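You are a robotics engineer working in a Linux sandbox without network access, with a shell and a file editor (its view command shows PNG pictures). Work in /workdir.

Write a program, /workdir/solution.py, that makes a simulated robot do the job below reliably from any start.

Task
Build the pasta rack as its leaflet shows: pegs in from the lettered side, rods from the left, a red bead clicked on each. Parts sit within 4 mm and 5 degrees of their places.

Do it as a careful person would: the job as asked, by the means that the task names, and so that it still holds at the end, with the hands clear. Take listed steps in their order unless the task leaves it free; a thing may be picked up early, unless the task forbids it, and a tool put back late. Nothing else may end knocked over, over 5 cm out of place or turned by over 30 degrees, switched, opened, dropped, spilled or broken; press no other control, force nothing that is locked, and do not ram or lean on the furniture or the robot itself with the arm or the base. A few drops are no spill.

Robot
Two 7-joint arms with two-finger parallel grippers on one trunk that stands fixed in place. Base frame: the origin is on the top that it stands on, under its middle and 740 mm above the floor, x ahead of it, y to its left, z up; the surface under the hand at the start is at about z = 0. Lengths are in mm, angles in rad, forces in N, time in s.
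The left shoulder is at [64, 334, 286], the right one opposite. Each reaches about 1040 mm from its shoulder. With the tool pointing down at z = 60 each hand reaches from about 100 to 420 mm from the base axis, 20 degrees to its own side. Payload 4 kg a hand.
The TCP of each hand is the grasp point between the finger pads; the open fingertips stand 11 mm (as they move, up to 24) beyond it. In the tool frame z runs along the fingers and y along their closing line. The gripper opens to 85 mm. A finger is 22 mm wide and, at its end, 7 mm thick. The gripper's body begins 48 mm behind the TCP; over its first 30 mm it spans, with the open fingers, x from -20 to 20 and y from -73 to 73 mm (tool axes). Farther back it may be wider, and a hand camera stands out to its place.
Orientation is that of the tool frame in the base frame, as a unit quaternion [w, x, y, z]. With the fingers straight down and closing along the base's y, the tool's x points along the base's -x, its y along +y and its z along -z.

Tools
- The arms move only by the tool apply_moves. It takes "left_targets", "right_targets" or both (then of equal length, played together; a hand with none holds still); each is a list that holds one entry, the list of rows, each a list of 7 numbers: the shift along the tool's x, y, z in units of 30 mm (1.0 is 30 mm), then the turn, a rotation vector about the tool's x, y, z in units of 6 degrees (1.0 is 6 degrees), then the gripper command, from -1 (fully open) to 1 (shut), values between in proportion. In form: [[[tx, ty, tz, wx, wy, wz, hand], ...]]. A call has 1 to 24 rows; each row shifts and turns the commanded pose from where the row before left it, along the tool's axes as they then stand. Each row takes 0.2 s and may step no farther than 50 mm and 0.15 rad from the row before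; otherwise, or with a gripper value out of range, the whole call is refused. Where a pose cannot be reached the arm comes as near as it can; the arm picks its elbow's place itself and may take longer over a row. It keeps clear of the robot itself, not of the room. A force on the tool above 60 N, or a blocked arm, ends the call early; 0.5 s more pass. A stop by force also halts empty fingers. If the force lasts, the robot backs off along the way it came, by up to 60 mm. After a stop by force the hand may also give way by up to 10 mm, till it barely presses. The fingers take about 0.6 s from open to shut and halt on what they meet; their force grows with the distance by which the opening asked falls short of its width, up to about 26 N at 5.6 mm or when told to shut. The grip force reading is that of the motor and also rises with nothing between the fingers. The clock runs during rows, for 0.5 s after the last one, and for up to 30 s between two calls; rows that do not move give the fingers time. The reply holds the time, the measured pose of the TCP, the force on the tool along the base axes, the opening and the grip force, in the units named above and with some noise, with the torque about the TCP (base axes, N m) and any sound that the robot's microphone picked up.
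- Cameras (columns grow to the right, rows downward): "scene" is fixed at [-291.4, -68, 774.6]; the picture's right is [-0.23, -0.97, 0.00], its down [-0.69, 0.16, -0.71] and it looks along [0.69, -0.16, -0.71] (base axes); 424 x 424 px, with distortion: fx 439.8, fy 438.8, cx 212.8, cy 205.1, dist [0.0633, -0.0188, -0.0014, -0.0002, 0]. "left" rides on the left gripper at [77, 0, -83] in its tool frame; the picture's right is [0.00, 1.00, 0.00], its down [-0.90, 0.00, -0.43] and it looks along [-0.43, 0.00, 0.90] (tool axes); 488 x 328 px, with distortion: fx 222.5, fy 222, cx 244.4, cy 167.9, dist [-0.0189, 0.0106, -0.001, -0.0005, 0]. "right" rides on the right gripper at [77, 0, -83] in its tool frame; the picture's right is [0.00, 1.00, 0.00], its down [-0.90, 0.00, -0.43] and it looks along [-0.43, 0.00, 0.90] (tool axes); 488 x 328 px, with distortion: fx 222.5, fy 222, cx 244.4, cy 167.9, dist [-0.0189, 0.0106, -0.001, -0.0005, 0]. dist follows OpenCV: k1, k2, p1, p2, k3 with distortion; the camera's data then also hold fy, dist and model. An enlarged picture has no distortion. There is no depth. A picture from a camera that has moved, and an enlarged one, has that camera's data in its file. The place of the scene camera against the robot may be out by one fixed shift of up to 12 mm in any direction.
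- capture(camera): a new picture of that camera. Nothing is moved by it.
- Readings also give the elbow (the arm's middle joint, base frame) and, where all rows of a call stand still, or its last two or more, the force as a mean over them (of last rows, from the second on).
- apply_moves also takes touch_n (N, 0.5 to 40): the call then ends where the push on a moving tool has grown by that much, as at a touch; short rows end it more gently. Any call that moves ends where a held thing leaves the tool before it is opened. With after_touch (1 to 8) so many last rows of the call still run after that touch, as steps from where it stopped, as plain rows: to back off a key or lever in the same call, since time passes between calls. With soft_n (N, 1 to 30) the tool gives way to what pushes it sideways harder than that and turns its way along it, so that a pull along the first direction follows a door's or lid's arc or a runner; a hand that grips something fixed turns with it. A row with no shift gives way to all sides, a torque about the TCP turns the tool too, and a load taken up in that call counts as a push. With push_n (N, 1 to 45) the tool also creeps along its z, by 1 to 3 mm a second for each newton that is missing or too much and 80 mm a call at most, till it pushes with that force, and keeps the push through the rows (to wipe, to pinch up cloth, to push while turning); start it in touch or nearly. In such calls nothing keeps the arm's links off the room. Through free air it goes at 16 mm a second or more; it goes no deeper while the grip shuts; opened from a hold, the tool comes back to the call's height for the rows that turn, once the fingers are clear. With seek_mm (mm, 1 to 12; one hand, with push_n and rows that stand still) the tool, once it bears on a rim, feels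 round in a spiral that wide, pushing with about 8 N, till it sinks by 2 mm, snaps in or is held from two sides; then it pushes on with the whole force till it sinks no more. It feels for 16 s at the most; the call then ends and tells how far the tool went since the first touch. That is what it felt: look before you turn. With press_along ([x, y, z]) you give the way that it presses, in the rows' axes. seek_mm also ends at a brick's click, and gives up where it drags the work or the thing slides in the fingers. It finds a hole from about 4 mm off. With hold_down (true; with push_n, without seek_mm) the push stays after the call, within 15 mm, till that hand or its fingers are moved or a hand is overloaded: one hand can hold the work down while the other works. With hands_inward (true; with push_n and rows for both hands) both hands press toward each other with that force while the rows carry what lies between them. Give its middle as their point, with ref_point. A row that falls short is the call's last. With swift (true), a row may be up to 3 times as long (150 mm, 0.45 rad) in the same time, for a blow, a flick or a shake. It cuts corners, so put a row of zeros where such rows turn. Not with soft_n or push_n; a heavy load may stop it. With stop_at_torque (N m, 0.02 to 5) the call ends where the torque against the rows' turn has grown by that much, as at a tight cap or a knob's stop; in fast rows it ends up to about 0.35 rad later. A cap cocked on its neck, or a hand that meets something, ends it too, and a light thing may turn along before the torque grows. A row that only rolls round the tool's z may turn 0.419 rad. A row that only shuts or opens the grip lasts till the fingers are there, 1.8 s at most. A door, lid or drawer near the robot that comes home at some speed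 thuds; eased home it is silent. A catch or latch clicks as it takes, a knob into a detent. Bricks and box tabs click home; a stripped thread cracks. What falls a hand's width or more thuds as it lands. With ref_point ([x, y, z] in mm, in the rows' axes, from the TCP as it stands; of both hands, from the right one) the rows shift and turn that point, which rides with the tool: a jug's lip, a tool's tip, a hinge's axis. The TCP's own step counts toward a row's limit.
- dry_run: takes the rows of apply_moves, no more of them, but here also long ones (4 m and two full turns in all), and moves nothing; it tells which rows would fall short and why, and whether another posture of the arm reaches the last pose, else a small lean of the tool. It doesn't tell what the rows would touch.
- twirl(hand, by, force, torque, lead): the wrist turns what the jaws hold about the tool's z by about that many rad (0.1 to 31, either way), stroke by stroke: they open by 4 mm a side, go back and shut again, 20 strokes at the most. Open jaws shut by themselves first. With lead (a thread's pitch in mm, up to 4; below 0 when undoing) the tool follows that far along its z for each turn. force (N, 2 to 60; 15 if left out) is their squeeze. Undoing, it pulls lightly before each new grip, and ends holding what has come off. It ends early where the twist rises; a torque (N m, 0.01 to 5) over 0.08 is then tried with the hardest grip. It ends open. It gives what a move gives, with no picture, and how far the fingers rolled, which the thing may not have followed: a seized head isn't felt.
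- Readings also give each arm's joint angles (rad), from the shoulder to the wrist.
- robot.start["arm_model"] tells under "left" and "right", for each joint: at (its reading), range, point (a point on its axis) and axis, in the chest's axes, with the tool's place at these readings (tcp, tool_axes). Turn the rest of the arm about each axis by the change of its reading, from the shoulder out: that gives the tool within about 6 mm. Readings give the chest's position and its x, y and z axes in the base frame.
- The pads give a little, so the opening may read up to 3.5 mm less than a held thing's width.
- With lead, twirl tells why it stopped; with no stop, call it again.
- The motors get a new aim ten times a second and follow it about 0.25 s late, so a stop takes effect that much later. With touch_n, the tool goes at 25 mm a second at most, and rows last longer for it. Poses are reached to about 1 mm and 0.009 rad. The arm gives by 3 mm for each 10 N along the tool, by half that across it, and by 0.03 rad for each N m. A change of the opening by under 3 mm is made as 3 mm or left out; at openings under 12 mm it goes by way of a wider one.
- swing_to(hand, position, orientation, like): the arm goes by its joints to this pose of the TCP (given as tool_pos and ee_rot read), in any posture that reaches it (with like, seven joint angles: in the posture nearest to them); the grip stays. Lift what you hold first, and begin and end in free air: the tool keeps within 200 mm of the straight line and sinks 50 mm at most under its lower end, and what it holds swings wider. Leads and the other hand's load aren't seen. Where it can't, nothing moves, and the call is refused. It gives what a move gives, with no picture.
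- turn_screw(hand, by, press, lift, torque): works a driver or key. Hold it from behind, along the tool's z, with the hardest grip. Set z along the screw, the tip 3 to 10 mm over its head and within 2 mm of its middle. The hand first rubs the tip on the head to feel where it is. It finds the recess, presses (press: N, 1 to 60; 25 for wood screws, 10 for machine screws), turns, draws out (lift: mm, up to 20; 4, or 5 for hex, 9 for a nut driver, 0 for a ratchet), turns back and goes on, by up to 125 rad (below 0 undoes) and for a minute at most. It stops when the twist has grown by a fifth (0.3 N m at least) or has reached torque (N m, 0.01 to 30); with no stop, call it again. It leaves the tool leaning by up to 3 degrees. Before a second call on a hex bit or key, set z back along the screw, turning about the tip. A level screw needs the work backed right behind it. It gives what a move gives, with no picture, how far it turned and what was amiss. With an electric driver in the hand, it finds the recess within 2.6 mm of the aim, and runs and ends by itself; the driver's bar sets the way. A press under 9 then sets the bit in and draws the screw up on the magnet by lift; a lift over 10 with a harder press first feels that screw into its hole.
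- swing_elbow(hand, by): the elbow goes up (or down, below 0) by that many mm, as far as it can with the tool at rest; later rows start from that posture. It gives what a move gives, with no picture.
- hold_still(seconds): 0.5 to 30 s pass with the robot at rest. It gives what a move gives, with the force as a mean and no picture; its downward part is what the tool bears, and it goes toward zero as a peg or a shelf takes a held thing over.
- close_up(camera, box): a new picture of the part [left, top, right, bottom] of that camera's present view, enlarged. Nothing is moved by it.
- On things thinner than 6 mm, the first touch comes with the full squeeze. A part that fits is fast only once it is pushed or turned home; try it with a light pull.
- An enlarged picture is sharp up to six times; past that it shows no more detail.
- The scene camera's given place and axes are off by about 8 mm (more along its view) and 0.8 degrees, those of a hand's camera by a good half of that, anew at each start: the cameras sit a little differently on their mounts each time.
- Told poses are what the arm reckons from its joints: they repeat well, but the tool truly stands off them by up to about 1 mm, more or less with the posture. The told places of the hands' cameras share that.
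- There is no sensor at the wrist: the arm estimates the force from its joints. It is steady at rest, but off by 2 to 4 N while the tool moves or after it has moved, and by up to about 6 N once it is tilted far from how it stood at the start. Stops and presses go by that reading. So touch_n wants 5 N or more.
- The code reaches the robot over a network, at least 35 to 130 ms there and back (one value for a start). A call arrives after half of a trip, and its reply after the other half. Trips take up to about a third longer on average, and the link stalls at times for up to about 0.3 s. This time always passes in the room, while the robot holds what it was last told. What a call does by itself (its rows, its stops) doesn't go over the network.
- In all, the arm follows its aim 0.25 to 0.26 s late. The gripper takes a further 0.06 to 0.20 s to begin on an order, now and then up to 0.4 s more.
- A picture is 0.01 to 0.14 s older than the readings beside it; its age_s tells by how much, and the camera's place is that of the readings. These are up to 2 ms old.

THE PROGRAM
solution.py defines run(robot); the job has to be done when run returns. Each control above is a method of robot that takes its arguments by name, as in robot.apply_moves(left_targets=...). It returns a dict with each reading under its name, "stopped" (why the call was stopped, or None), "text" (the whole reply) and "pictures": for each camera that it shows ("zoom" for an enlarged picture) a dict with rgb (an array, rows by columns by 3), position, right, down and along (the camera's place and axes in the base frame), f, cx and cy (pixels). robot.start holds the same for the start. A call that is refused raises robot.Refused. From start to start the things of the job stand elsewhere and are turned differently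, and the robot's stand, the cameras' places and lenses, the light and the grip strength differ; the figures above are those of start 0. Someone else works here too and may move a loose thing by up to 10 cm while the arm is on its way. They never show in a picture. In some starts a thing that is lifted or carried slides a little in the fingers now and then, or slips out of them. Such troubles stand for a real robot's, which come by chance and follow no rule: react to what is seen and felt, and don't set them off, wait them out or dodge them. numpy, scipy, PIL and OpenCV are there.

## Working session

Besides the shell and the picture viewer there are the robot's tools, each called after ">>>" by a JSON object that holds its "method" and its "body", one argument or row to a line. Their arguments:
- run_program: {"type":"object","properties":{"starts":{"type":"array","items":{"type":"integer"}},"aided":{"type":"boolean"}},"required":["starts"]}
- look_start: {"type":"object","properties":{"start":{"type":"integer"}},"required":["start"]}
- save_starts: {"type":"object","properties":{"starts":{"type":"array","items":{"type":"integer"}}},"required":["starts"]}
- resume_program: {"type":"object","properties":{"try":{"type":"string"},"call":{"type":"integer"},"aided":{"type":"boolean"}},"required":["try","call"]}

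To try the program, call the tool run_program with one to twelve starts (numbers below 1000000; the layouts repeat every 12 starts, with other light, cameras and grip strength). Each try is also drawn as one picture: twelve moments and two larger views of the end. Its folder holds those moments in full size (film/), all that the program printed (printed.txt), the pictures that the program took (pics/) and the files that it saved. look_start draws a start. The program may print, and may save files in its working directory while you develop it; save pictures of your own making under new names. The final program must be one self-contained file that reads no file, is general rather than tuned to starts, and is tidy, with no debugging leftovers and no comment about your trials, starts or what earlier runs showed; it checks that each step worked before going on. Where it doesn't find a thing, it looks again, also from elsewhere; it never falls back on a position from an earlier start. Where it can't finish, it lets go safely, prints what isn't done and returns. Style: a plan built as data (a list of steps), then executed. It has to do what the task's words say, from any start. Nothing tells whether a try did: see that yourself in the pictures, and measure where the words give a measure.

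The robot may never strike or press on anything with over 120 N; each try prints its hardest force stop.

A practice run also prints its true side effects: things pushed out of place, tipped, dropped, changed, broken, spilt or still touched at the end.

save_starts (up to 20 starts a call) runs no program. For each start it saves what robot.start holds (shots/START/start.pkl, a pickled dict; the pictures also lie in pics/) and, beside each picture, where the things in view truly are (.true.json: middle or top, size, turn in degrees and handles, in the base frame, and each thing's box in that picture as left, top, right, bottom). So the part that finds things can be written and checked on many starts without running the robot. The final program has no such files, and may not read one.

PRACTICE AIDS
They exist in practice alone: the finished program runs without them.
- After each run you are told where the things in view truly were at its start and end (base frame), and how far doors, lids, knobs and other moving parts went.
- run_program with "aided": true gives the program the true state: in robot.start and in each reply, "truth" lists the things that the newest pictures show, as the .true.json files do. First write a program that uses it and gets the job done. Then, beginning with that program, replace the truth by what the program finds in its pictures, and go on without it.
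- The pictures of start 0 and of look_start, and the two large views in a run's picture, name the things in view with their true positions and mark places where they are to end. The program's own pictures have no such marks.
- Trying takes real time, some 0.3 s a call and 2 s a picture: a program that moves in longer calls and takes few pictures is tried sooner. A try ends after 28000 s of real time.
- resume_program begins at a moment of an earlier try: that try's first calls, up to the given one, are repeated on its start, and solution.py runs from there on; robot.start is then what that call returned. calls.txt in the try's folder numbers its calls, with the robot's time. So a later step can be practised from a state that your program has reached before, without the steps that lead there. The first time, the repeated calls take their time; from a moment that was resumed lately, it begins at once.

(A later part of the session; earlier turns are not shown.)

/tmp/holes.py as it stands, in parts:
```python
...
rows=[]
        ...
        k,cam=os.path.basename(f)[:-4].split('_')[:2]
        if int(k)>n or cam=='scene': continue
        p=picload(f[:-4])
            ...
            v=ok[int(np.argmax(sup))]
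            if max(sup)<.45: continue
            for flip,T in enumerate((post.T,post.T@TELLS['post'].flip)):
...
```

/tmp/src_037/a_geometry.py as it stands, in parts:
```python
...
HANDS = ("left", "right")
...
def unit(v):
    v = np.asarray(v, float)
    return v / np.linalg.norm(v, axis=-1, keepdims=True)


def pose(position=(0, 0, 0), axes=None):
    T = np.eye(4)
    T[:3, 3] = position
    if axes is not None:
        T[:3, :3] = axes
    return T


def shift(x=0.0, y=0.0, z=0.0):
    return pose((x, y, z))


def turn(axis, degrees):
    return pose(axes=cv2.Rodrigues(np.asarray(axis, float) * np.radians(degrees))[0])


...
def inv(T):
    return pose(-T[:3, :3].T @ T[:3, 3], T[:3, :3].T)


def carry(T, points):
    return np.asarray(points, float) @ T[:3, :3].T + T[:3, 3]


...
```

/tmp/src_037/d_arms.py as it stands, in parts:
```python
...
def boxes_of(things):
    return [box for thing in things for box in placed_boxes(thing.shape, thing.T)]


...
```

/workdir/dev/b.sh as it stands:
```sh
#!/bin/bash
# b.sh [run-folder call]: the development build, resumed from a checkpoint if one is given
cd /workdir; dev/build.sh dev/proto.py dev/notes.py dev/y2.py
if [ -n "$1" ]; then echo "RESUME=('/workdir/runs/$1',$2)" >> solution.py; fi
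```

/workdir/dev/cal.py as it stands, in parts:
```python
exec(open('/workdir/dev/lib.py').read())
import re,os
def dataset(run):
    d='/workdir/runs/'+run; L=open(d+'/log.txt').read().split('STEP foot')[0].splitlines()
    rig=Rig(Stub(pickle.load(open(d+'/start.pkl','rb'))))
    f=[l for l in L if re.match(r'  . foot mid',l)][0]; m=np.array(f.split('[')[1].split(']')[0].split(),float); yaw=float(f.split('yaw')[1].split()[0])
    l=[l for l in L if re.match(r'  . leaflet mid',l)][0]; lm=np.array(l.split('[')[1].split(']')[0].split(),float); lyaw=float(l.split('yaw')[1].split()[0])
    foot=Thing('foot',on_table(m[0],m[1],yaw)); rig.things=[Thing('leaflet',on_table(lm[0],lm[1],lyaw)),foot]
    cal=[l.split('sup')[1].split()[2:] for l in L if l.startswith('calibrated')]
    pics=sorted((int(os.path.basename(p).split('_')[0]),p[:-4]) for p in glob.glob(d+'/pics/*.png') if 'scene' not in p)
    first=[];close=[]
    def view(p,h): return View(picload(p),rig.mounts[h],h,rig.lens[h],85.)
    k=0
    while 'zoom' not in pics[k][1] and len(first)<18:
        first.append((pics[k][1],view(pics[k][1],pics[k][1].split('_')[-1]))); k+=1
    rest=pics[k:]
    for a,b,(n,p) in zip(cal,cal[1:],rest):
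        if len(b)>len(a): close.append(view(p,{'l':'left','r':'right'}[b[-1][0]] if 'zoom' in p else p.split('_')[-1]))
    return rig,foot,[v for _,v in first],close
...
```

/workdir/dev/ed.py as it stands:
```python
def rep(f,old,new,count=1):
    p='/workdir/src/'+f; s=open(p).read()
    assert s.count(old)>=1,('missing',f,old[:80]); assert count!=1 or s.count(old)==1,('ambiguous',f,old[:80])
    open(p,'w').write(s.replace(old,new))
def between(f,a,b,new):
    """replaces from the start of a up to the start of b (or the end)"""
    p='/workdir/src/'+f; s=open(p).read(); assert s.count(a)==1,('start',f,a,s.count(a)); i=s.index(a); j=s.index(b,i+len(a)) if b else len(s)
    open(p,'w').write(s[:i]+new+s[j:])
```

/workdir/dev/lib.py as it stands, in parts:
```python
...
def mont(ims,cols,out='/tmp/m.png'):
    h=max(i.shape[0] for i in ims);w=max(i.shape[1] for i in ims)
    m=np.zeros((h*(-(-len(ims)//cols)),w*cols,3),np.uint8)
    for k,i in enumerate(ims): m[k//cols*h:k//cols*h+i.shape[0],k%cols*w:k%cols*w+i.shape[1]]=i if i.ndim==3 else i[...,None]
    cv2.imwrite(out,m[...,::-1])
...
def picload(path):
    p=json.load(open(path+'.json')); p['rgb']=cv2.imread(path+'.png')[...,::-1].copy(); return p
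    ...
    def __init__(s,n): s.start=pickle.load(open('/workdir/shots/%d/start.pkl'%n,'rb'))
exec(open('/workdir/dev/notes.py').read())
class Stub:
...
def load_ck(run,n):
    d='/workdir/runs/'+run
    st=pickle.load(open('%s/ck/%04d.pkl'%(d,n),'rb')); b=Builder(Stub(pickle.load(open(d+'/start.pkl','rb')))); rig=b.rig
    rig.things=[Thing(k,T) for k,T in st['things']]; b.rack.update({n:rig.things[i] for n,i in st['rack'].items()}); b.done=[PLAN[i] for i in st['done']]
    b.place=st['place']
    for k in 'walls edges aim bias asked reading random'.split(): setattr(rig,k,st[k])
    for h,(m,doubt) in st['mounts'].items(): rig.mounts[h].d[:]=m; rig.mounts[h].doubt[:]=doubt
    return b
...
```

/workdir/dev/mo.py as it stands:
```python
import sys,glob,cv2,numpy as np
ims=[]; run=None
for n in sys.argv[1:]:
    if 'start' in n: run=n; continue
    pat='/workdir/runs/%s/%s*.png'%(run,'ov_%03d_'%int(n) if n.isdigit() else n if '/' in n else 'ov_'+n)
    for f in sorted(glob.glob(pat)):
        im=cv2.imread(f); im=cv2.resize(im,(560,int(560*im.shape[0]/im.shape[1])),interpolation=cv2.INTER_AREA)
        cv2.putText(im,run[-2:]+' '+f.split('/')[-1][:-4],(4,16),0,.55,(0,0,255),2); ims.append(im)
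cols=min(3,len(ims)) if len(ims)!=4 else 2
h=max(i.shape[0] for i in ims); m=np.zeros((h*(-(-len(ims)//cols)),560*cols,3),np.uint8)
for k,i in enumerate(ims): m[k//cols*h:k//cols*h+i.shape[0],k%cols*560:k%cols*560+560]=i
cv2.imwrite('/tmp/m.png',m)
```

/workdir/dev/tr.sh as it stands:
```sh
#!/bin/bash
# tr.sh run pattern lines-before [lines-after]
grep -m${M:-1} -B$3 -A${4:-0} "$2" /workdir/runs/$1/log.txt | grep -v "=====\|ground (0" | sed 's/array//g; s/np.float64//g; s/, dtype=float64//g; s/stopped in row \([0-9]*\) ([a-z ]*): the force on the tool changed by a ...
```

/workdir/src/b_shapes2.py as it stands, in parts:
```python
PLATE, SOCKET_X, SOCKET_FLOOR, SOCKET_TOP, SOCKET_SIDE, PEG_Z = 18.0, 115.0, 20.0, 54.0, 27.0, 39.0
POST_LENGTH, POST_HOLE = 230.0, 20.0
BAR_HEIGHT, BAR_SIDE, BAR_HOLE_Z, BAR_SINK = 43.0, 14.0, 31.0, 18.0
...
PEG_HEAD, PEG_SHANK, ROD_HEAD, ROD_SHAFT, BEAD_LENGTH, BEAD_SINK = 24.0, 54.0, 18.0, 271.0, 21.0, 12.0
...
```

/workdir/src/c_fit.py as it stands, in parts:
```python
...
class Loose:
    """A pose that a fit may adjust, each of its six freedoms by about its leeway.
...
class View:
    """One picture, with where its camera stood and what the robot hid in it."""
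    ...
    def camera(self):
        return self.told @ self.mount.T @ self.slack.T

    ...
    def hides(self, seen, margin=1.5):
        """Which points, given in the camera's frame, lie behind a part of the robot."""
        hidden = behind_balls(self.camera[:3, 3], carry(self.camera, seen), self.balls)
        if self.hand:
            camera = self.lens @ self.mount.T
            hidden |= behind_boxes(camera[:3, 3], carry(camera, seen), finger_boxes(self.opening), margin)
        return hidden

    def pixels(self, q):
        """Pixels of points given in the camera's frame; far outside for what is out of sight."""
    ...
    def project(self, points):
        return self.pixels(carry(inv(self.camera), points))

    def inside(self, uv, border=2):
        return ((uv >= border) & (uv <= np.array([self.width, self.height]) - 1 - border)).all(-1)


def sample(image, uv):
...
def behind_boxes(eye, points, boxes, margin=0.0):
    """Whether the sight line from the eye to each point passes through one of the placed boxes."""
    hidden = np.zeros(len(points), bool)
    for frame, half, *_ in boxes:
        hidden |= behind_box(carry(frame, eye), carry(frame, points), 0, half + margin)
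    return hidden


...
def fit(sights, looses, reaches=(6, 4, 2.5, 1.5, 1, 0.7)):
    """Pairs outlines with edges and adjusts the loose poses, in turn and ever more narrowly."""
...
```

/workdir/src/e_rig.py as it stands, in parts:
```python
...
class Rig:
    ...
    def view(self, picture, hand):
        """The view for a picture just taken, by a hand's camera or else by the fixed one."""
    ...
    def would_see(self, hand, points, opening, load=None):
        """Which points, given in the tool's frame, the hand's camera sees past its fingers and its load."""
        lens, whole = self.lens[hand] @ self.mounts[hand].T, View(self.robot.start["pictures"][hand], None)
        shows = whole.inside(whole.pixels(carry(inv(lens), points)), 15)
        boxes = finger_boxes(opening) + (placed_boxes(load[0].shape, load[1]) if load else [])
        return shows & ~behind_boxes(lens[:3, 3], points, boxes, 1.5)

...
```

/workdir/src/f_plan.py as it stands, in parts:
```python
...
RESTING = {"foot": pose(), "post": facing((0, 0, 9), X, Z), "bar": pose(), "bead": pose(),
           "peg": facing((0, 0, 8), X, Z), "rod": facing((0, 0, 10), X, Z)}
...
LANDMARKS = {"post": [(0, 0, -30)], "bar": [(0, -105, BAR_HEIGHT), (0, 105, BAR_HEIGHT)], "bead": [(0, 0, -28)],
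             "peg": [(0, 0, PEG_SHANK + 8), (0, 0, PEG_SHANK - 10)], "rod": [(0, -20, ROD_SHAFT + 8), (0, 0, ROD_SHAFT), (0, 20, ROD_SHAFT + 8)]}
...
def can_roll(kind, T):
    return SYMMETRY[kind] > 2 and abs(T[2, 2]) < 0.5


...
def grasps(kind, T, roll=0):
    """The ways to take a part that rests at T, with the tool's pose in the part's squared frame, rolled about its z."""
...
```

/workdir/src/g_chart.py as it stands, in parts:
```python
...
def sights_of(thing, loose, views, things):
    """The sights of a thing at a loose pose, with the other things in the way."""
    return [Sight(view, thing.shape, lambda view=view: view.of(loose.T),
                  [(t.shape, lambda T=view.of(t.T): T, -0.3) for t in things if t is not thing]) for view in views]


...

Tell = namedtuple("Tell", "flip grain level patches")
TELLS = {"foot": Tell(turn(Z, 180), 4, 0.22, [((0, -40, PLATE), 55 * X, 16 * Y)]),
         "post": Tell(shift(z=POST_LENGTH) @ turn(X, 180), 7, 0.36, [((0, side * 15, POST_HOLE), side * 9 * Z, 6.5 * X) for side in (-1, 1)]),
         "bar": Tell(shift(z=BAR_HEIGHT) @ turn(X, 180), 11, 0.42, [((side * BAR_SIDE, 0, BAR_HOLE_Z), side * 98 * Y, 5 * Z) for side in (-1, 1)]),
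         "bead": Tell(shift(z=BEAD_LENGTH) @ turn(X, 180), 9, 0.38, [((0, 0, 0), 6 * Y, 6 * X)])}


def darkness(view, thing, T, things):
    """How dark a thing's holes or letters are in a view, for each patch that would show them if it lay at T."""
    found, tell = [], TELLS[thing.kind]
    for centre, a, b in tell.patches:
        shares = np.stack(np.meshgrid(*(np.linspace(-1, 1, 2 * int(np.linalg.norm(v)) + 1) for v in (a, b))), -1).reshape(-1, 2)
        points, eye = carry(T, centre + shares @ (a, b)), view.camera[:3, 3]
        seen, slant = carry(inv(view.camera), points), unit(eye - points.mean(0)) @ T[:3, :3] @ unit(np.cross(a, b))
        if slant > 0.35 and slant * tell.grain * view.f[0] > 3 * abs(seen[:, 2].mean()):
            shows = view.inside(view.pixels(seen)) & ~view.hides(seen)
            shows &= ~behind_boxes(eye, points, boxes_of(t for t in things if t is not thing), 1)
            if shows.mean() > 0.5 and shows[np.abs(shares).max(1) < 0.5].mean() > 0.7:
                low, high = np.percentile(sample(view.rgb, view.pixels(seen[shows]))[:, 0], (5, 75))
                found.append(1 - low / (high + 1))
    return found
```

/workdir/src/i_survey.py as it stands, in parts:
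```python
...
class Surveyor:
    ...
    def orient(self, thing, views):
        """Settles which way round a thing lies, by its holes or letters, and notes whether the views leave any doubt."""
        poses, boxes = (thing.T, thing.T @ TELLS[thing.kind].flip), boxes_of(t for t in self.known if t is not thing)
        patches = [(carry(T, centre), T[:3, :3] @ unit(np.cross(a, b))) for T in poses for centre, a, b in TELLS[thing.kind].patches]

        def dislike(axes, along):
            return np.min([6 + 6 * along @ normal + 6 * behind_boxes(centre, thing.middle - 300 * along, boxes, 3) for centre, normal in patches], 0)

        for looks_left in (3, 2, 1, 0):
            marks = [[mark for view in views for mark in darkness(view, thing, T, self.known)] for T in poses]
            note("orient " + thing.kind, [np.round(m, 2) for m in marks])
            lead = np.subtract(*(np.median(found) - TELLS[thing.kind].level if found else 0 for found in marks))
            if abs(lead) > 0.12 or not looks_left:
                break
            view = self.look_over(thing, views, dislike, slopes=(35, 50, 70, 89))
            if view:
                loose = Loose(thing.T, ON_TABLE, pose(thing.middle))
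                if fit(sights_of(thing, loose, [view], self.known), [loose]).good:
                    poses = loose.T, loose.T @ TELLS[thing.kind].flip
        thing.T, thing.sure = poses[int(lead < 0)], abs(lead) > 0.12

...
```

```bash
cd /workdir; sed -i "s/if int(k)>n or/if int(k)>n+14 or/; s/if max(sup)<.45: continue/if max(sup)<.4: continue/" /tmp/holes.py; cat >> /tmp/holes.py <<'EOF'
rows.sort(key=lambda r:(r[3],r[5]))
mont([cv2.putText(cv2.resize(r[8],None,fx=1.5,fy=1.5),'%d %.2f'%(r[3],r[5]),(0,10),0,.4,(255,255,0)) for r in rows],14)
EOF
OMP_NUM_THREADS=1 python /tmp/holes.py
```

```text
0 30
 new [0.   0.01 0.03 0.06 0.11 0.2  0.21 0.25 0.27 0.29 0.3  0.33 0.39 0.39 0.42 0.42 0.44 0.48 0.48 0.53 0.53 0.56 0.58 0.61 0.62 0.66 0.67 0.68 0.72 0.77]
 old [0.5  0.28 0.32 0.25 0.33 0.38 0.56 0.3  0.24 0.3  0.34 0.39 0.48 0.45 0.47 0.72 0.41 0.51 0.51 0.54 0.57 0.57 0.73 0.67 0.64 0.66 0.64 0.7  0.78 0.81]
 px [1.1 1.1 0.5 1.1 0.4 0.4 0.4 0.5 0.4 0.6 0.4 1.3 1.1 1.3 0.6 1.3 0.4 1.3 0.9 1.3 0.8 1.3 1.1 0.7 0.9 0.6 0.9 0.8 0.8 0.8]
1 30
 new [0.   0.   0.   0.   0.   0.   0.   0.   0.   0.   0.   0.01 0.01 0.01 0.01 0.01 0.01 0.01 0.02 0.02 0.02 0.02 0.02 0.02 0.03 0.03 0.07 0.24 0.43 0.56]
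 old [0.21 0.17 0.3  0.16 0.22 0.18 0.39 0.17 0.15 0.43 0.17 0.15 0.17 0.23 0.15 0.19 0.18 0.34 0.29 0.11 0.16 0.26 0.32 0.22 0.22 0.2  0.3  0.17 0.12 0.69]
 px [0.6 0.5 0.7 0.9 0.6 0.8 0.7 0.8 0.7 0.9 0.5 0.7 0.6 0.7 1.  0.9 0.7 0.5 0.7 0.7 0.7 0.5 0.7 0.6 0.5 0.6 0.7 0.6 0.9 1.2]
```

View /tmp/m.png

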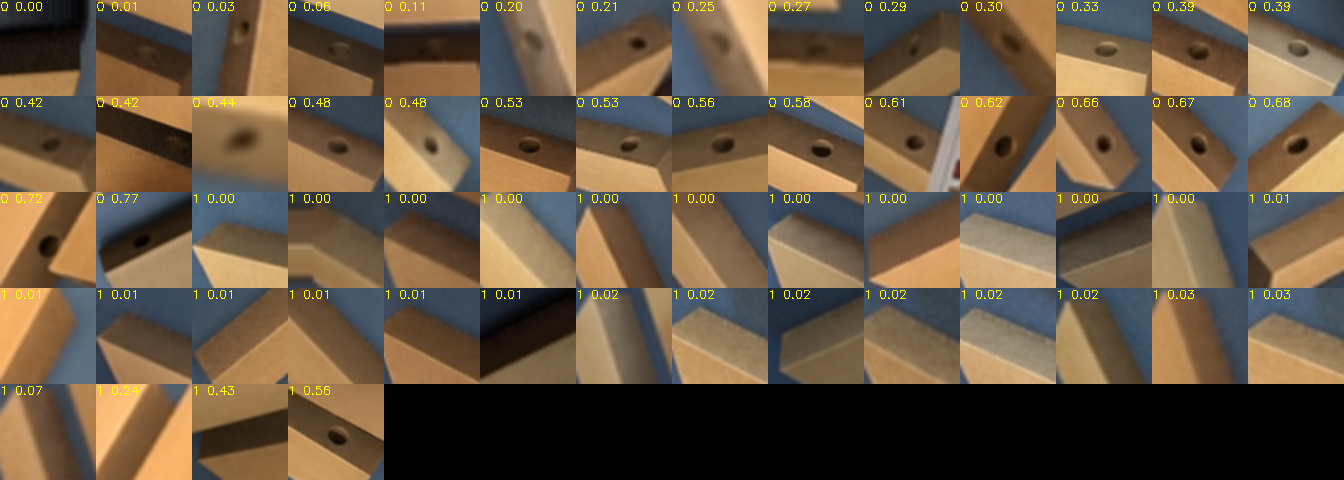

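```bash
cd /workdir; cat > /tmp/e2.py <<'EOF'
import sys; sys.path.insert(0,'/workdir/dev')
from ed import *
s=open('/workdir/src/g_chart.py').read()
i=s.index('Tell = namedtuple')
s=s[:i]+'''Tell = namedtuple("Tell", "flip grain level patches")
TELLS = {"foot": Tell(turn(Z, 180), 4, 0, [((0, -40, PLATE), 55 * X, 16 * Y)]),
         "post": Tell(shift(z=POST_LENGTH) @ turn(X, 180), 7, 0, [((0, side * 15, POST_HOLE), side * 11 * Z, 4 * X) for side in (-1, 1)]),
         "bar": Tell(shift(z=BAR_HEIGHT) @ turn(X, 180), 11, 0, [((side * BAR_SIDE, 0, BAR_HOLE_Z), side * 98 * Y, 4 * Z) for side in (-1, 1)]),
         "bead": Tell(shift(z=BEAD_LENGTH) @ turn(X, 180), 9, 0.2, [((0, 0, 0), 8 * Y, 3 * X)])}


def darkness(view, thing, T, things):
    """How much darker than their surroundings a thing's holes or letters are in a view, for each patch that would show them if it lay at T."""
    found, tell, eye = [], TELLS[thing.kind], view.camera[:3, 3]
    for centre, a, b in tell.patches:
        shares = np.stack(np.meshgrid(*(np.linspace(-1, 1, 2 * int(np.linalg.norm(v)) + 1) for v in (a, b))), -1)
        points = carry(T, centre + shares.reshape(-1, 2) @ (a, b))
        seen, slant = carry(inv(view.camera), points), unit(eye - points.mean(0)) @ T[:3, :3] @ unit(np.cross(a, b))
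        if slant > 0.35 and slant * tell.grain * view.f[0] > 3 * abs(seen[:, 2].mean()):
            shows = view.inside(view.pixels(seen)) & ~view.hides(seen) & ~behind_boxes(eye, points, boxes_of(t for t in things if t is not thing), 1)
            shows, patch = (values.reshape(shares.shape[:2]) for values in (shows, sample(view.rgb, view.pixels(seen))[:, 0] + 8.0))
            if shows.mean() > 0.5 and shows[np.abs(shares).max(-1) < 0.7].mean() > 0.7:
                patch = np.pad(cv2.blur(patch, (2, 2)) * shows, ((0, 0), (8, 8)))
                filled = cv2.morphologyEx(patch, cv2.MORPH_CLOSE, np.ones((1, 15)))
                found.append(np.percentile(1 - patch[patch > 0] / filled[patch > 0], 96))
    return found
'''
open('/workdir/src/g_chart.py','w').write(s)
EOF
cp src/g_chart.py /tmp/g_chart_old.py; python /tmp/e2.py
cat > /tmp/holes.py <<'EOF'
exec(open('/workdir/dev/lib.py').read())
import os
rows=[]
for d in sorted(glob.glob('/workdir/runs/03[789]_*')+glob.glob('/workdir/runs/041_*')):
    cks=sorted(os.listdir(d+'/ck'))
    if len(cks)<2: continue
    n=int(cks[1][:4]); b=load_ck(os.path.basename(d),n); rig=b.rig
    for f in sorted(glob.glob(d+'/pics/*.png')):
        k,cam=os.path.basename(f)[:-4].split('_')[:2]
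        if int(k)>n+14 or cam=='scene': continue
        p=picload(f[:-4])
        for pi,post in enumerate(t for t in rig.things if t.kind in TELLS):
            tell=TELLS[post.kind]
            vs=[View(p,rig.mounts[h],h,rig.lens[h],85.) for h in ([cam] if cam!='zoom' else HANDS)]
            ok=[v for v in vs if darkness(v,post,post.T,rig.things) or darkness(v,post,post.T@tell.flip,rig.things)]
            if not ok: continue
            sup=[]
            for v in vs:
                l=Loose(post.T,(.5,.5,0,0,0,.1),pose(post.middle)); r=fit(sights_of(post,l,[v],rig.things),[l],(1.5,)); sup.append(r.support-.03*l.strain)
            v=vs[int(np.argmax(sup))]
            if max(sup)<.45: continue
            for flip,T in enumerate((post.T,post.T@tell.flip)):
                m=darkness(v,post,T,rig.things)
                if m:
                    c,a,bb=max(tell.patches,key=lambda q:unit(v.camera[:3,3]-carry(T,np.array(q[0])))@T[:3,:3]@unit(np.cross(q[1],q[2])))
                    e=v.camera[:3,3]-carry(T,np.array(c)); sl=unit(e)@T[:3,:3]@unit(np.cross(a,bb))
                    uv=v.project(carry(T,np.array(c))); s=v.f[0]/np.linalg.norm(e)*(1 if post.kind in('post','bead') else 4)
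                    crop=cv2.resize(cv2.getRectSubPix(v.rgb,(int(40*s),int(40*s)),tuple(map(float,uv))),(96,96),interpolation=cv2.INTER_CUBIC)
                    rows.append((os.path.basename(d),post.kind,k,flip,m[0],crop))
pickle.dump(rows,open('/tmp/holes.pkl','wb'))
odd=[]
for kind in TELLS:
  for flip in (0,1):
    R=sorted([r for r in rows if r[3]==flip and r[1]==kind],key=lambda r:r[4])
    if R: print(kind,flip,len(R),np.percentile([r[4] for r in R],(0,2,10,25,50,75,90,98,100))); odd+=(R[-7:] if flip else R[:7])
mont([cv2.putText(r[5].copy(),'%s %d %.2f'%(r[1],r[3],r[4]),(0,10),0,.4,(255,255,0)) for r in odd],14)
EOF
OMP_NUM_THREADS=1 python /tmp/holes.py
```

```text
foot 0 174 [0.19 0.22 0.28 0.32 0.36 0.4  0.43 0.46 0.47]
foot 1 156 [0.   0.   0.01 0.01 0.01 0.02 0.02 0.02 0.03]
post 0 26 [0.06 0.08 0.16 0.27 0.44 0.58 0.65 0.67 0.67]
post 1 28 [0.01 0.01 0.01 0.02 0.03 0.04 0.05 0.32 0.62]
bar 0 62 [0.17 0.22 0.3  0.34 0.45 0.53 0.64 0.75 0.77]
bar 1 50 [0.02 0.02 0.02 0.02 0.03 0.04 0.05 0.09 0.09]
bead 0 11 [0.   0.   0.   0.   0.   0.01 0.01 0.03 0.04]
bead 1 641 [0.   0.   0.   0.   0.   0.01 0.02 0.03 0.07]
```

View /tmp/m.png

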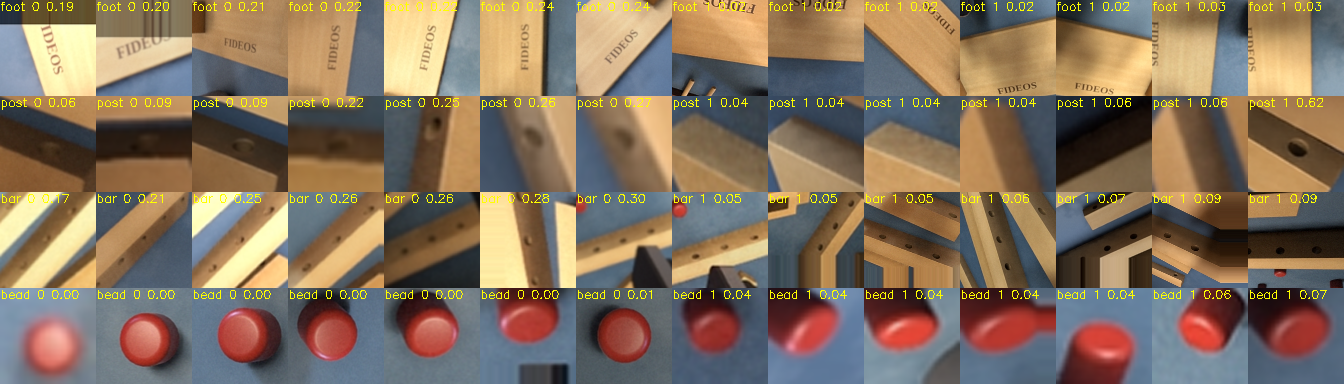

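```bash
cd /workdir; cat > /tmp/e3.py <<'EOF'
import sys; sys.path.insert(0,'/workdir/dev')
from ed import *
rep('g_chart.py','"flip grain level patches"','"flip grain patches"')
rep('g_chart.py','180), 4, 0, [','180), 4, [')
rep('g_chart.py','180), 7, 0, [','180), 7, [')
rep('g_chart.py','180), 11, 0, [','180), 11, [')
rep('g_chart.py','180), 9, 0.2, [','180), 9, [')
rep('i_survey.py','''        """Settles which way round a thing lies, by its holes or letters, and notes whether the views leave any doubt."""
''','''        """Settles which way round a thing lies, by its holes or letters, and notes whether the views leave any doubt.

        A hole can be faint, so a blank end is proof only where the other end stands on the table.
        """
''')
rep('i_survey.py','''
        def dislike(axes, along):
            return np.min([6 + 6''','''        level = 0.2 if thing.kind == "bead" and not can_roll(thing.kind, thing.T) else 0.07

        def dislike(axes, along):
            return np.min([6 + 6''')
rep('i_survey.py','np.median(found) - TELLS[thing.kind].level if','np.median(found) - level if')
EOF
python /tmp/e3.py; dev/b.sh; for r in 3 6 10; do echo "== $r"; awk '/DROP bead|left the tool/{p=1} p' runs/041_start$r/log.txt | grep -E "DROP|TROUBLE|\+ bead|study |orient bead|fetch bead|move |gone" | sed 's/array//g; s/, dtype=float64//g' | tr -d '()' | cut -c1-125 | uniq | head -48; done
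```

```text
== 3
#788 DROP bead [ 279.6 -101.2   98.8]
#791 TROUBLE a part slipped out of the fingers test
  + bead mid [ 274.9 -104.9   10.5] yaw -0.0 mark 1.80 score 0.94 sup 0.89 0.83
#798 orient bead [[], [0.19, 0.09]]
#820 study bead sup 0.85 0.81 n 149 [ 0.8  -0.5   0.    0.    0.    0.01] WIDE
#820 orient bead [[], [0.14, 0.08]]
#820 fetch bead 1 'right', 15, [ 1., -4., 29.], [222., -38.,  10.]
#879 fetch bead 2 'right', 15, [ 1., -4., 29.], [ 276., -105.,   10.]
#916 fetch bead 3 'right', 15, [ 2., -4., 29.], [ 197., -120.,   10.]
#969 fetch bead 4 'right', 38, [ 8., -3., 28.], [ 201., -260.,   10.]
#1009 fetch bead 5 'right', 27, [ 7., -3., 29.], [ 108., -162.,   10.]
#1029 TROUBLE the right arm was stopped on its way: stopped right hand: the held thing left the tool; the commanded pose is n
  + bead mid [277.6  -9.6  10.5] yaw 0.0 mark 1.84 score 0.94 sup 0.91 0.89
#1036 orient bead [[], [0.24, 0.28]]
#1039 orient bead [[], [0.22, 0.26, 0.23]]
#1068 study bead sup 0.82 0.71 n 173 [ 0.43 -0.49  0.    0.    0.   12.12] WIDE
#1068 orient bead [[0.82], []]
#1068 move 'bead', 'left', 27, [277., -11.,  11.], [ 330., -180.,   11.]
#1094 fetch bead 5 'right', 15, [17.,  0., 16.], [ 326., -181.,   11.]
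#1110 DROP bead [ 415.  -119.8  172.3]
#1113 TROUBLE a part slipped out of the fingers test
  + bead mid [ 497.  -144.    10.5] yaw 0.0 mark 1.72 score 0.96 sup 0.77 0.76
#1120 orient bead [[], [0.17, 0.12]]
#1139 study bead sup 0.97 0.95 n 149 [0.36 0.32 0.   0.   0.   0.02] WIDE
#1139 orient bead [[], [0.06, 0.05]]
#1139 fetch bead 5 'right', 0, [-0.,  0., 27.], [ 497., -144.,   10.]
== 6
#249 TROUBLE the right arm was stopped on its way: stopped right hand: the held thing left the tool; the commanded pose is no
#296 move 'bar', 'right', 27, [ 584., -330.,   21.], [ 645., -360.,   21.]
#461 DROP bar [ 359.4 -113.5  324. ]
#464 TROUBLE a part slipped out of the fingers test
#471 gone bead [ 255.47, -171.76,   10.5 ], Fitsupport=np.float640.3461808004487472, weakest=np.float640.38273595123761656, c
#471 gone bead [ 187.21, -147.17,   10.5 ], Fitsupport=np.float640.2717584962584572, weakest=np.float640.11984162876733279, c
  + bead mid [ 217.7 -201.1   10.5] yaw 0.0 mark 1.92 score 0.93 sup 0.99 0.98
  + bead mid [ 308.3 -191.4   10.5] yaw 0.0 mark 1.88 score 0.93 sup 0.96 0.95
#471 orient bead [[], [0.09, 0.15]]
#471 orient bead [[], [0.14, 0.18]]
#865 study bead sup 0.92 0.91 n 154 [ 0.02 -0.35  0.    0.    0.    0.01] WIDE
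#865 orient bead [[], [0.07, 0.05]]
#873 study bead sup 0.96 0.93 n 153 [ 0.23 -1.26  0.    0.    0.    0.03] WIDE
#873 orient bead [[], [0.18, 0.06]]
#873 fetch bead 1 'right', 27, [ 1., -7., 29.], [ 309., -193.,   10.]
#905 fetch bead 2 'right', 38, [ 4., -7., 28.], [ 228., -318.,   10.]
#918 TROUBLE the right arm was stopped on its way: stopped right hand: the held thing left the tool; the commanded pose is no
#926 gone bead [ 217.69, -201.47,   10.5 ], Fitsupport=np.float640.4321510933902856, weakest=np.float640.4413751774592121, co
  + bead mid [ 240.1 -188.3   10.5] yaw -0.0 mark 1.77 score 0.95 sup 0.84 0.79
  + bead mid [ 206.8 -203.3   10.5] yaw -0.0 mark 1.60 score 0.61 sup 0.99 0.98
#926 orient bead [[], [0.11, 0.1 ]]
#926 orient bead [[], [0.08, 0.08]]
#951 study bead sup 0.97 0.93 n 191 [-0.33 -0.35  0.    0.    0.    4.44] WIDE
#951 orient bead [[], []]
#957 orient bead [[0.9], []]
#966 study bead sup 0.97 0.96 n 154 [ 0.65 -0.31  0.    0.    0.    0.03] WIDE
#966 orient bead [[], [0.05, 0.12]]
#966 fetch bead 2 'right', 27, [ 4., -7., 29.], [ 227., -396.,   10.]
#979 DROP bead [ 257.8 -293.2  147.5]
#982 TROUBLE a part slipped out of the fingers test
  + bead mid [ 220.9 -386.5   10.5] yaw 0.0 mark 1.77 score 0.96 sup 0.82 0.80
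#990 orient bead [[], [0.36, 0.34]]
#993 orient bead [[], [0.38, 0.35, 0.35]]
#997 orient bead [[], [0.35, 0.33, 0.31, 0.34]]
#1004 orient bead [[], [0.48, 0.47, 0.46, 0.52, 0.4 ]]
#1025 study bead sup 0.84 0.82 n 189 [-0.67  2.58  0.    0.    0.    4.46] WIDE
#1025 orient bead [[0.8 , 0.76], []]
#1025 fetch bead 2 'right', 38, [ 4., -7., 28.], [ 124., -202.,   10.]
#1068 move 'bead', 'left', 0, [ 207., -204.,   10.], [  60., -135.,   10.]
#1088 DROP bead [ 312.8 -320.4  151.9]
#1091 TROUBLE a part slipped out of the fingers test
  + bead mid [ 359.3 -462.1   10.5] yaw 0.0 mark 1.95 score 0.98 sup 0.97 0.97
#1100 orient bead [[], [0.41, 0.47]]
#1103 orient bead [[], [0.44, 0.49, 0.9 ]]
#1106 orient bead [[], [0.43, 0.49, 0.9 , 0.9 ]]
#1138 study bead sup 0.88 0.84 n 153 [ 0.15  0.78  0.    0.    0.   -0.01] WIDE
#1138 orient bead [[], [0.81, 0.95]]
#1138 move 'bead', 'left', 15, [ 240., -189.,   11.], [ 375., -315.,   11.]
== 10
#1102 DROP bead [ 154.4 -208.1   98.5]
#1105 TROUBLE a part slipped out of the fingers test
  + bead mid [ 146.9 -208.9   10.5] yaw 0.0 mark 1.86 score 0.90 sup 0.97 0.96
#1113 orient bead [[], [0.19, 0.16]]
#1137 study bead sup 0.95 0.91 n 154 [0.05 0.34 0.   0.   0.   0.03] WIDE
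#1137 orient bead [[], [0.06, 0.06]]
#1137 fetch bead 2 'right', 47, [ 5., -8., 27.], [ 147., -209.,   10.]
#1149 DROP bead [ 183.  -162.3  168.6]
#1152 TROUBLE a part slipped out of the fingers test
  + bead mid [ 204.3 -109.2   10.5] yaw 0.0 mark 1.87 score 0.91 sup 0.97 0.96
#1159 orient bead [[], [0.52, 0.55]]
#1184 study bead sup 0.94 0.93 n 152 [-1.1   0.27  0.    0.    0.    0.01] WIDE
#1184 orient bead [[], [0.86, 0.87]]
#1184 fetch bead 2 'right', 47, [ 5., -8., 27.], [ 142., -350.,   10.]
#1222 fetch bead 3 'right', 47, [ 7., -6., 27.], [ 133., -303.,   10.]
#1260 fetch bead 4 'right', 38, [ 6., -5., 28.], [  89., -182.,   10.]
#1310 TROUBLE no bead can be brought to its seat
#1321 move 'bead', 'left', 15, [ 203., -109.,   10.], [ 240., -270.,   10.]
#1344 DROP bead [ 313.  -270.2  162.9]
#1347 TROUBLE a part slipped out of the fingers test
  + bead mid [ 434.4 -305.6   10.5] yaw 0.0 mark 1.82 score 0.97 sup 0.89 0.81
#1361 orient bead [[], [0.19, 0.22]]
#1380 study bead sup 0.98 0.97 n 156 [0.48 0.41 0.   0.   0.   4.14] WIDE
#1380 orient bead [[], []]
#1389 orient bead [[0.52], []]
#1389 fetch bead 5 'right', 0, [15.,  0., 12.], [ 433., -305.,   11.]
#1406 DROP bead [ 353.3 -166.7  276.6]
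#1409 TROUBLE a part slipped out of the fingers test
  + bead mid [ 331.4 -468.6   10.5] yaw -0.0 mark 1.90 score 0.96 sup 0.93 0.94
#1446 orient bead [[], [0.36, 0.31]]
#1455 orient bead [[], [0.37, 0.32, 0.29]]
#1459 orient bead [[], [0.46, 0.45, 0.38, 0.34]]
#1465 orient bead [[], [0.4 , 0.34, 0.31, 0.29, 0.29]]
#1485 study bead sup 0.96 0.94 n 181 [0.32 0.07 0.   0.   0.   3.91] WIDE
#1485 orient bead [[], []]
#1489 orient bead [[], [0.24]]
#1489 fetch bead 5 'right', 0, [15., -0., 12.], [ 332., -468.,   11.]
```

```bash
cd /workdir; W=150 dev/tr.sh 041_start6 "did not get hold" 6 3; grep -E "DROP bead|TROUBLE no bead" runs/041_start6/log.txt | tail -11 | head -5; W=150 dev/tr.sh 041_start3 "foot is not where" 6 8;  W=150 dev/tr.sh 041_start8 "foot is not where" 3 8; W=150 dev/tr.sh 041_start10 "no peg can" 6 12; W=150 dev/tr.sh 041_start10 "no bead can" 4 8
```

```text
#137 put t=293.9 pos [ 465.1 -539.8 39. ] F [-0.6 2.1 3.8] open 27.9 40.2 
#140 measure bar sup 1.00 1.00 n 148 [ 0.3 0.21 0. 0. 0. -0.08] 
#140 move ('foot', 'left', 0, ([206., 55., 27.]), ([360., 0., 27.]))
#146 measure foot sup 0.95 0.90 n 351 [ 0.54 0.88 -0. 0. 0. -0.24] 
#150 grip t=315.4 pos [243. -54.2 44.4] F [0.3 0.4 0.1] open 0.0 24.3 
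#150 TROUBLE the fingers did not get hold of the foot
 + foot mid [120.6 41.3 27. ] yaw 107.8 mark 1.40 score 0.73 sup 0.71 0.64
#164 orient foot [([]), ([])]
#169 orient foot [([0.38]), ([0.14])]
#1154 DROP bead [ 366.  -326.1  303.8]
#1261 DROP bead [ 423.6 -534.3   96.7]
#1341 DROP bead [ 363.7 -449.6   96.2]
#1471 TROUBLE no bead is to be found
#1552 TROUBLE no bead is to be found
#202 grip t=404.7 pos [ 274.7 -271.8 27.4] F [-0.6 -1.5 0.3] open 15.7 33.9 
#204 lifted t=407.0 pos [ 275.4 -271.4 97.5] F [ 1.5 -0.8 0.4] open 15.7 33.7 
#205 held peg sup 1.00 1.00 n 94 [-0.11 0.04 0.07 -0.03 -0.02 -0.09] 
#213 measure foot sup 1.00 1.00 n 24 [-0.03 -0.37 -0. 0. 0. 0.05] 
#215 hidden ('foot', 14)
#215 TROUBLE the foot is not where it was
#222 put t=431.3 pos [ 477.5 -169.6 27.5] F [ 1.5 -3.5 1.4] open 15.7 34.0 
#225 measure peg sup 0.98 0.98 n 152 [ 0.31 -0.02 0. 0. 0. -0.14] 
#229 measure foot sup 0.87 0.74 n 555 [ 1.08 0.78 -0. 0. 0. 0.08] 
#230 measure post sup 1.00 0.99 n 66 [ 0.05 -0. -0. 0.01 0.03 -0.04] 
#230 seated right post (True, ([ 0.05, -0. , -0. , 0.01, 0.03, -0.04]), ([ 0.05, -0. , -0. , 0.01, 0.03, -0.04]))
#231 measure post sup 0.98 0.96 n 168 [-0.04 -0.13 -0. 0.11 0.27 0.7 ] 
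#231 seated left post (True, ([-0.04, -0.13, -0. , 0.11, 0.27, 0.7 ]), ([-0.04, -0.13, -0. , 0.11, 0.27, 0.7 ]))
#154 sink 6.9 t=345.6 pos [271.8 366.9 135.8] F [ 0.2 1.7 -1. ] open 30.0 44.2 | TOUCH13 | []
#155 sink 3.1 t=346.9 pos [271.5 366.9 131.9] F [-1.8 -2.6 6.1] open 30.0 44.5 
#158 measure foot sup 0.31 0.28 n 146 [-7.71 14.05 -0. 0. 0. 3.36] WIDE
#158 TROUBLE the foot is not where it was
#167 put t=371.5 pos [ 555.3 -175.3 29.4] F [-0.5 1.1 6.4] open 30.0 43.6 
#170 measure post sup 1.00 1.00 n 118 [-0.68 -1.44 0. 0. 0. 0.08] 
#173 measure foot sup 0.59 0.34 n 660 [ 0.41 11.16 -0. 0. 0. 0.39] WIDE
#173 STEP left post sink 377.9
#173 orient post [([]), ([])]
#178 orient post [([0.63]), ([0.18])]
#390 grip t=805.6 pos [ 456.8 -477.6 26.4] F [ 0.3 0. -0.4] open 15.6 44.9 
#392 lifted t=808.5 pos [ 457.6 -477.5 96.5] F [-0.3 0.7 -2.1] open 15.6 45.0 
#393 held peg sup 1.00 0.99 n 103 [-0.11 0.07 0.13 -0. -0.02 -0.01] 
#397 put t=817.6 pos [ 549.7 -433.4 26.4] F [1.4 0.8 2.1] open 15.6 44.4 
#400 measure peg sup 0.98 0.97 n 164 [ 1.55 -1.72 0. 0. 0. 0.06] 
#400 TROUBLE no peg can be brought to its seat
#401 measure foot sup 0.97 0.96 n 558 [ 0.04 -0.04 0. 0. 0. -0.01] 
#402 measure peg sup 0.97 0.76 n 48 [-0.29 0.71 0.82 0.24 -0.12 0. ] 
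#402 seated left peg (True, ([-0.29, 0.71, 0.82, 0.24, -0.12, 0. ]), ([-0.29, 0.71, 0.82, 0.24, -0.12, 0. ]))
#403 measure post sup 0.99 0.99 n 184 [ 0.25 0.43 -0.03 -0.59 -0.38 0.79] 
#403 seated right post (True, ([ 0.25, 0.43, -0.03, -0.59, -0.38, 0.79]), ([ 0.25, 0.43, -0.03, -0.59, -0.38, 0.79]))
#404 measure post sup 0.95 0.86 n 177 [-0.19 0.15 -0.01 -0.16 -0.27 -0.17] 
#404 seated left post (True, ([-0.19, 0.15, -0.01, -0.16, -0.27, -0.17]), ([-0.19, 0.15, -0.01, -0.16, -0.27, -0.17]))
#404 STEP right peg thread 820.5
#404 move ('peg', 'right', 0, ([ 557., -407., 8.]), ([ 465., -495., 8.]))
#408 measure peg sup 0.98 0.97 n 164 [-0.06 -0.09 0. 0. 0. -0. ] 
#1310 measure bead sup 1.00 0.99 n 72 [-0.47 0.41 0.51 -0.07 -0.23 -0. ] WIDE
#1310 seated bead 4 (True, ([-0.47, 0.41, 0.51, -0.07, -0.23, -0. ]), ([-1.35, -0.54, -1.1 , -0.02, -0.84, -0. ]))
#1310 STEP bead 5 click 2255.1
#1310 TROUBLE no bead can be brought to its seat
#1311 measure foot sup 0.96 0.96 n 245 [ 0.01 0.05 0. 0. 0. -0.01] 
#1312 measure bead sup 0.99 0.99 n 72 [-0.37 0.35 0.79 -0.11 -0.27 -0. ] 
#1312 seated bead 4 (True, ([-0.37, 0.35, 0.79, -0.11, -0.27, -0. ]), ([-1.25, -0.6 , -0.83, -0.06, -0.88, -0. ]))
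#1313 measure bead sup 0.99 0.98 n 78 [-0.47 1.94 1.46 -0.32 -0.07 -0. ] WIDE
#1313 seated bead 3 (True, ([-0.47, 1.94, 1.46, -0.32, -0.07, -0. ]), ([-1.25, 0.99, -0.43, -0.27, -0.67, -0. ]))
#1314 measure bead sup 0.96 0.94 n 76 [-0.43 1.87 0.23 -0.06 0.07 -0. ] WIDE
#1314 seated bead 2 (True, ([-0.43, 1.87, 0.23, -0.06, 0.07, -0. ]), ([-1.1 , 0.92, -1.95, -0.01, -0.52, -0. ]))
#1315 measure bead sup 1.00 0.99 n 77 [-0.41 0.98 -1.13 0.1 0.05 0. ] WIDE
```

```bash
cd /workdir; grep -E "^#(14[0-9]|15[0-8]) " runs/041_start8/log.txt | cut -c1-330; python dev/mo.py 041_start8 152 158 041_start3 213 215;  cp /tmp/m.png /tmp/m1.png
```

```text
#140 ground (0, '')
#143 grip t=326.5 pos [ 550.9 -115.9   26.4] F [-0.1 -0.2  2. ] open 30.0 44.3 | None | []
#145 lifted t=328.9 pos [ 549.8 -116.4   97.1] F [ 0.3  0.5 -0.2] open 30.0 43.7 | None | []
#146 held post sup 1.00 1.00 n 73 [-0.1  -0.27  0.18  0.04 -0.   -0.04] 
#151 measure foot sup 0.94 0.88 n 153 [ 0.39 -0.13 -0.    0.    0.    0.48] 
#152 held post sup 1.00 1.00 n 121 [-0.06 -0.07  2.74  0.09  2.35 -0.09] WIDE
#154 sink 6.9 t=345.6 pos [271.8 366.9 135.8] F [ 0.2  1.7 -1. ] open 30.0 44.2 | stopped in row 13 (right hand): the force on the tool changed by as much as was asked; the commanded pose now lies on the row's line, as far along as the tool got | []
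#155 sink 3.1 t=346.9 pos [271.5 366.9 131.9] F [-1.8 -2.6  6.1] open 30.0 44.5 | None | []
#158 measure foot sup 0.31 0.28 n 146 [-7.71 14.05 -0.    0.    0.    3.36] WIDE
#158 TROUBLE the foot is not where it was
```

View /tmp/m1.png

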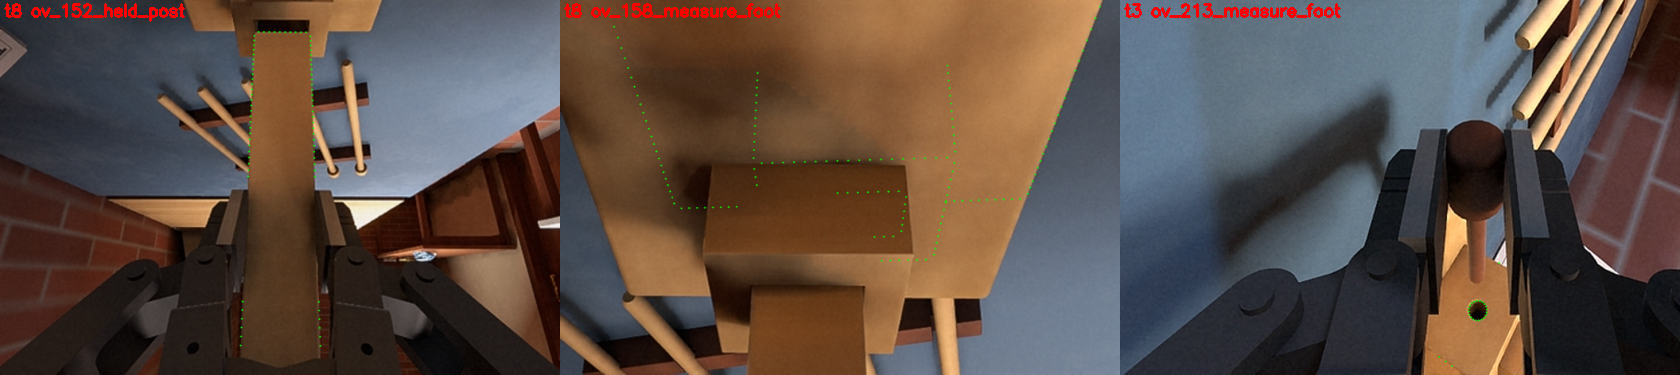

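```bash
cd /workdir; cat > /tmp/t.py <<'EOF'
exec(open('/workdir/dev/lib.py').read())
b=load_ck('041_start1',101); rig=b.rig
for g in grasps('peg',RESTING['peg']):
    f=lambda L:rig.would_see('left',carry(inv(g.G),L),g.width).astype(int)
    print(g.tilt,g.G[:3,2].round(2),g.G[:3,0].round(2),f(LANDMARKS['peg']),f([(0,y,PEG_SHANK+8) for y in (-35,-22,22,35)]),f([(0,y,8) for y in (-35,35)]))
EOF
python /tmp/t.py; grep -h -A14 "fetch .* peg" runs/03[79]*/log.txt runs/041*/log.txt | grep -E "fetch .* peg|measure foot" | awk '/fetch/{t=$6 $8 $9 $10} /measure foot/{if(t){print t, $8; t=""}}' | sort | uniq | tr '\n' ';' | cut -c1-2500
```

```text
0 [-1.  0.  0.] [0. 0. 1.] [1 1] [1 1 1 1] [1 1]
0 [-1.  0.  0.] [ 0.  0. -1.] [1 1] [0 0 0 0] [0 0]
15 [-0.97  0.    0.26] [0.26 0.   0.97] [1 1] [1 1 1 1] [1 1]
15 [-0.97  0.    0.26] [-0.26  0.   -0.97] [1 1] [0 0 0 0] [0 0]
15 [-0.97  0.   -0.26] [-0.26  0.    0.97] [1 1] [1 1 1 1] [1 1]
15 [-0.97  0.   -0.26] [ 0.26  0.   -0.97] [0 1] [0 0 0 0] [0 0]
27 [-0.89  0.    0.45] [0.45 0.   0.89] [1 1] [1 1 1 1] [1 1]
27 [-0.89  0.    0.45] [-0.45  0.   -0.89] [1 1] [0 0 0 0] [1 1]
27 [-0.89  0.   -0.45] [-0.45  0.    0.89] [1 1] [1 1 1 1] [1 1]
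27 [-0.89  0.   -0.45] [ 0.45  0.   -0.89] [0 0] [0 0 0 0] [0 0]
38 [-0.79  0.    0.62] [0.62 0.   0.79] [1 1] [1 1 1 1] [1 1]
38 [-0.79  0.    0.62] [-0.62  0.   -0.79] [1 1] [0 0 0 0] [1 1]
38 [-0.79  0.   -0.62] [-0.62  0.    0.79] [1 1] [1 1 1 1] [1 1]
38 [-0.79  0.   -0.62] [ 0.62  0.   -0.79] [0 0] [0 0 0 0] [0 0]
47 [-0.68  0.    0.73] [0.73 0.   0.68] [1 1] [1 1 1 1] [1 1]
47 [-0.68  0.    0.73] [-0.73  0.   -0.68] [1 1] [0 0 0 0] [1 1]
47 [-0.68  0.   -0.73] [-0.73  0.    0.68] [1 1] [1 1 1 1] [1 1]
47 [-0.68  0.   -0.73] [ 0.73  0.   -0.68] [0 0] [0 0 0 0] [0 0]
55 [-0.57  0.    0.82] [0.82 0.   0.57] [1 1] [1 1 1 1] [1 1]
55 [-0.57  0.    0.82] [-0.82  0.   -0.57] [1 1] [1 0 0 1] [1 1]
55 [-0.57  0.   -0.82] [-0.82  0.    0.57] [1 1] [1 1 1 1] [1 1]
55 [-0.57  0.   -0.82] [ 0.82  0.   -0.57] [0 0] [0 0 0 0] [0 0]
0,14.,-12.,-14.]), 204;0,14.,-12.,-14.]), 208;0,14.,-12.,-14.]), 226;0,14.,12.,-14.]), 158;0,14.,12.,-14.]), 246;0,14.,12.,-14.]), 263;15,10.,-17.,-19.]), 284;15,10.,17.,-19.]), 24;15,10.,17.,-19.]), 34;15,15.,-13.,-19.]), 311;15,15.,13.,-19.]), 117;15,15.,13.,-19.]), 151;15,15.,13.,-19.]), 271;15,15.,13.,-19.]), 272;15,15.,13.,-19.]), 282;15,15.,13.,-19.]), 291;15,15.,13.,-19.]), 306;15,15.,13.,-19.]), 54;15,15.,13.,-19.]), 58;15,19.,7.,-19.]), 298;15,19.,7.,-19.]), 323;15,19.,7.,-19.]), 335;15,19.,7.,-19.]), 336;15,19.,7.,-19.]), 86;15,19.,7.,-19.]), 88;15,19.,7.,-19.]), 96;27,10.,18.,-21.]), 163;27,10.,18.,-21.]), 30;27,16.,13.,-21.]), 162;27,16.,13.,-21.]), 35;27,19.,-7.,-21.]), 381;27,19.,7.,-21.]), 128;27,19.,7.,-21.]), 202;27,19.,7.,-21.]), 280;27,19.,7.,-21.]), 342;27,19.,7.,-21.]), 561;27,19.,7.,-21.]), 580;27,20.,-0.,-21.]), 241;27,20.,0.,-21.]), 203;27,20.,0.,-21.]), 213;27,20.,0.,-21.]), 217;27,20.,0.,-21.]), 223;27,20.,0.,-21.]), 228;27,20.,0.,-21.]),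 540;38,10.,-17.,-23.]), 468;38,15.,13.,-23.]), 568;
```

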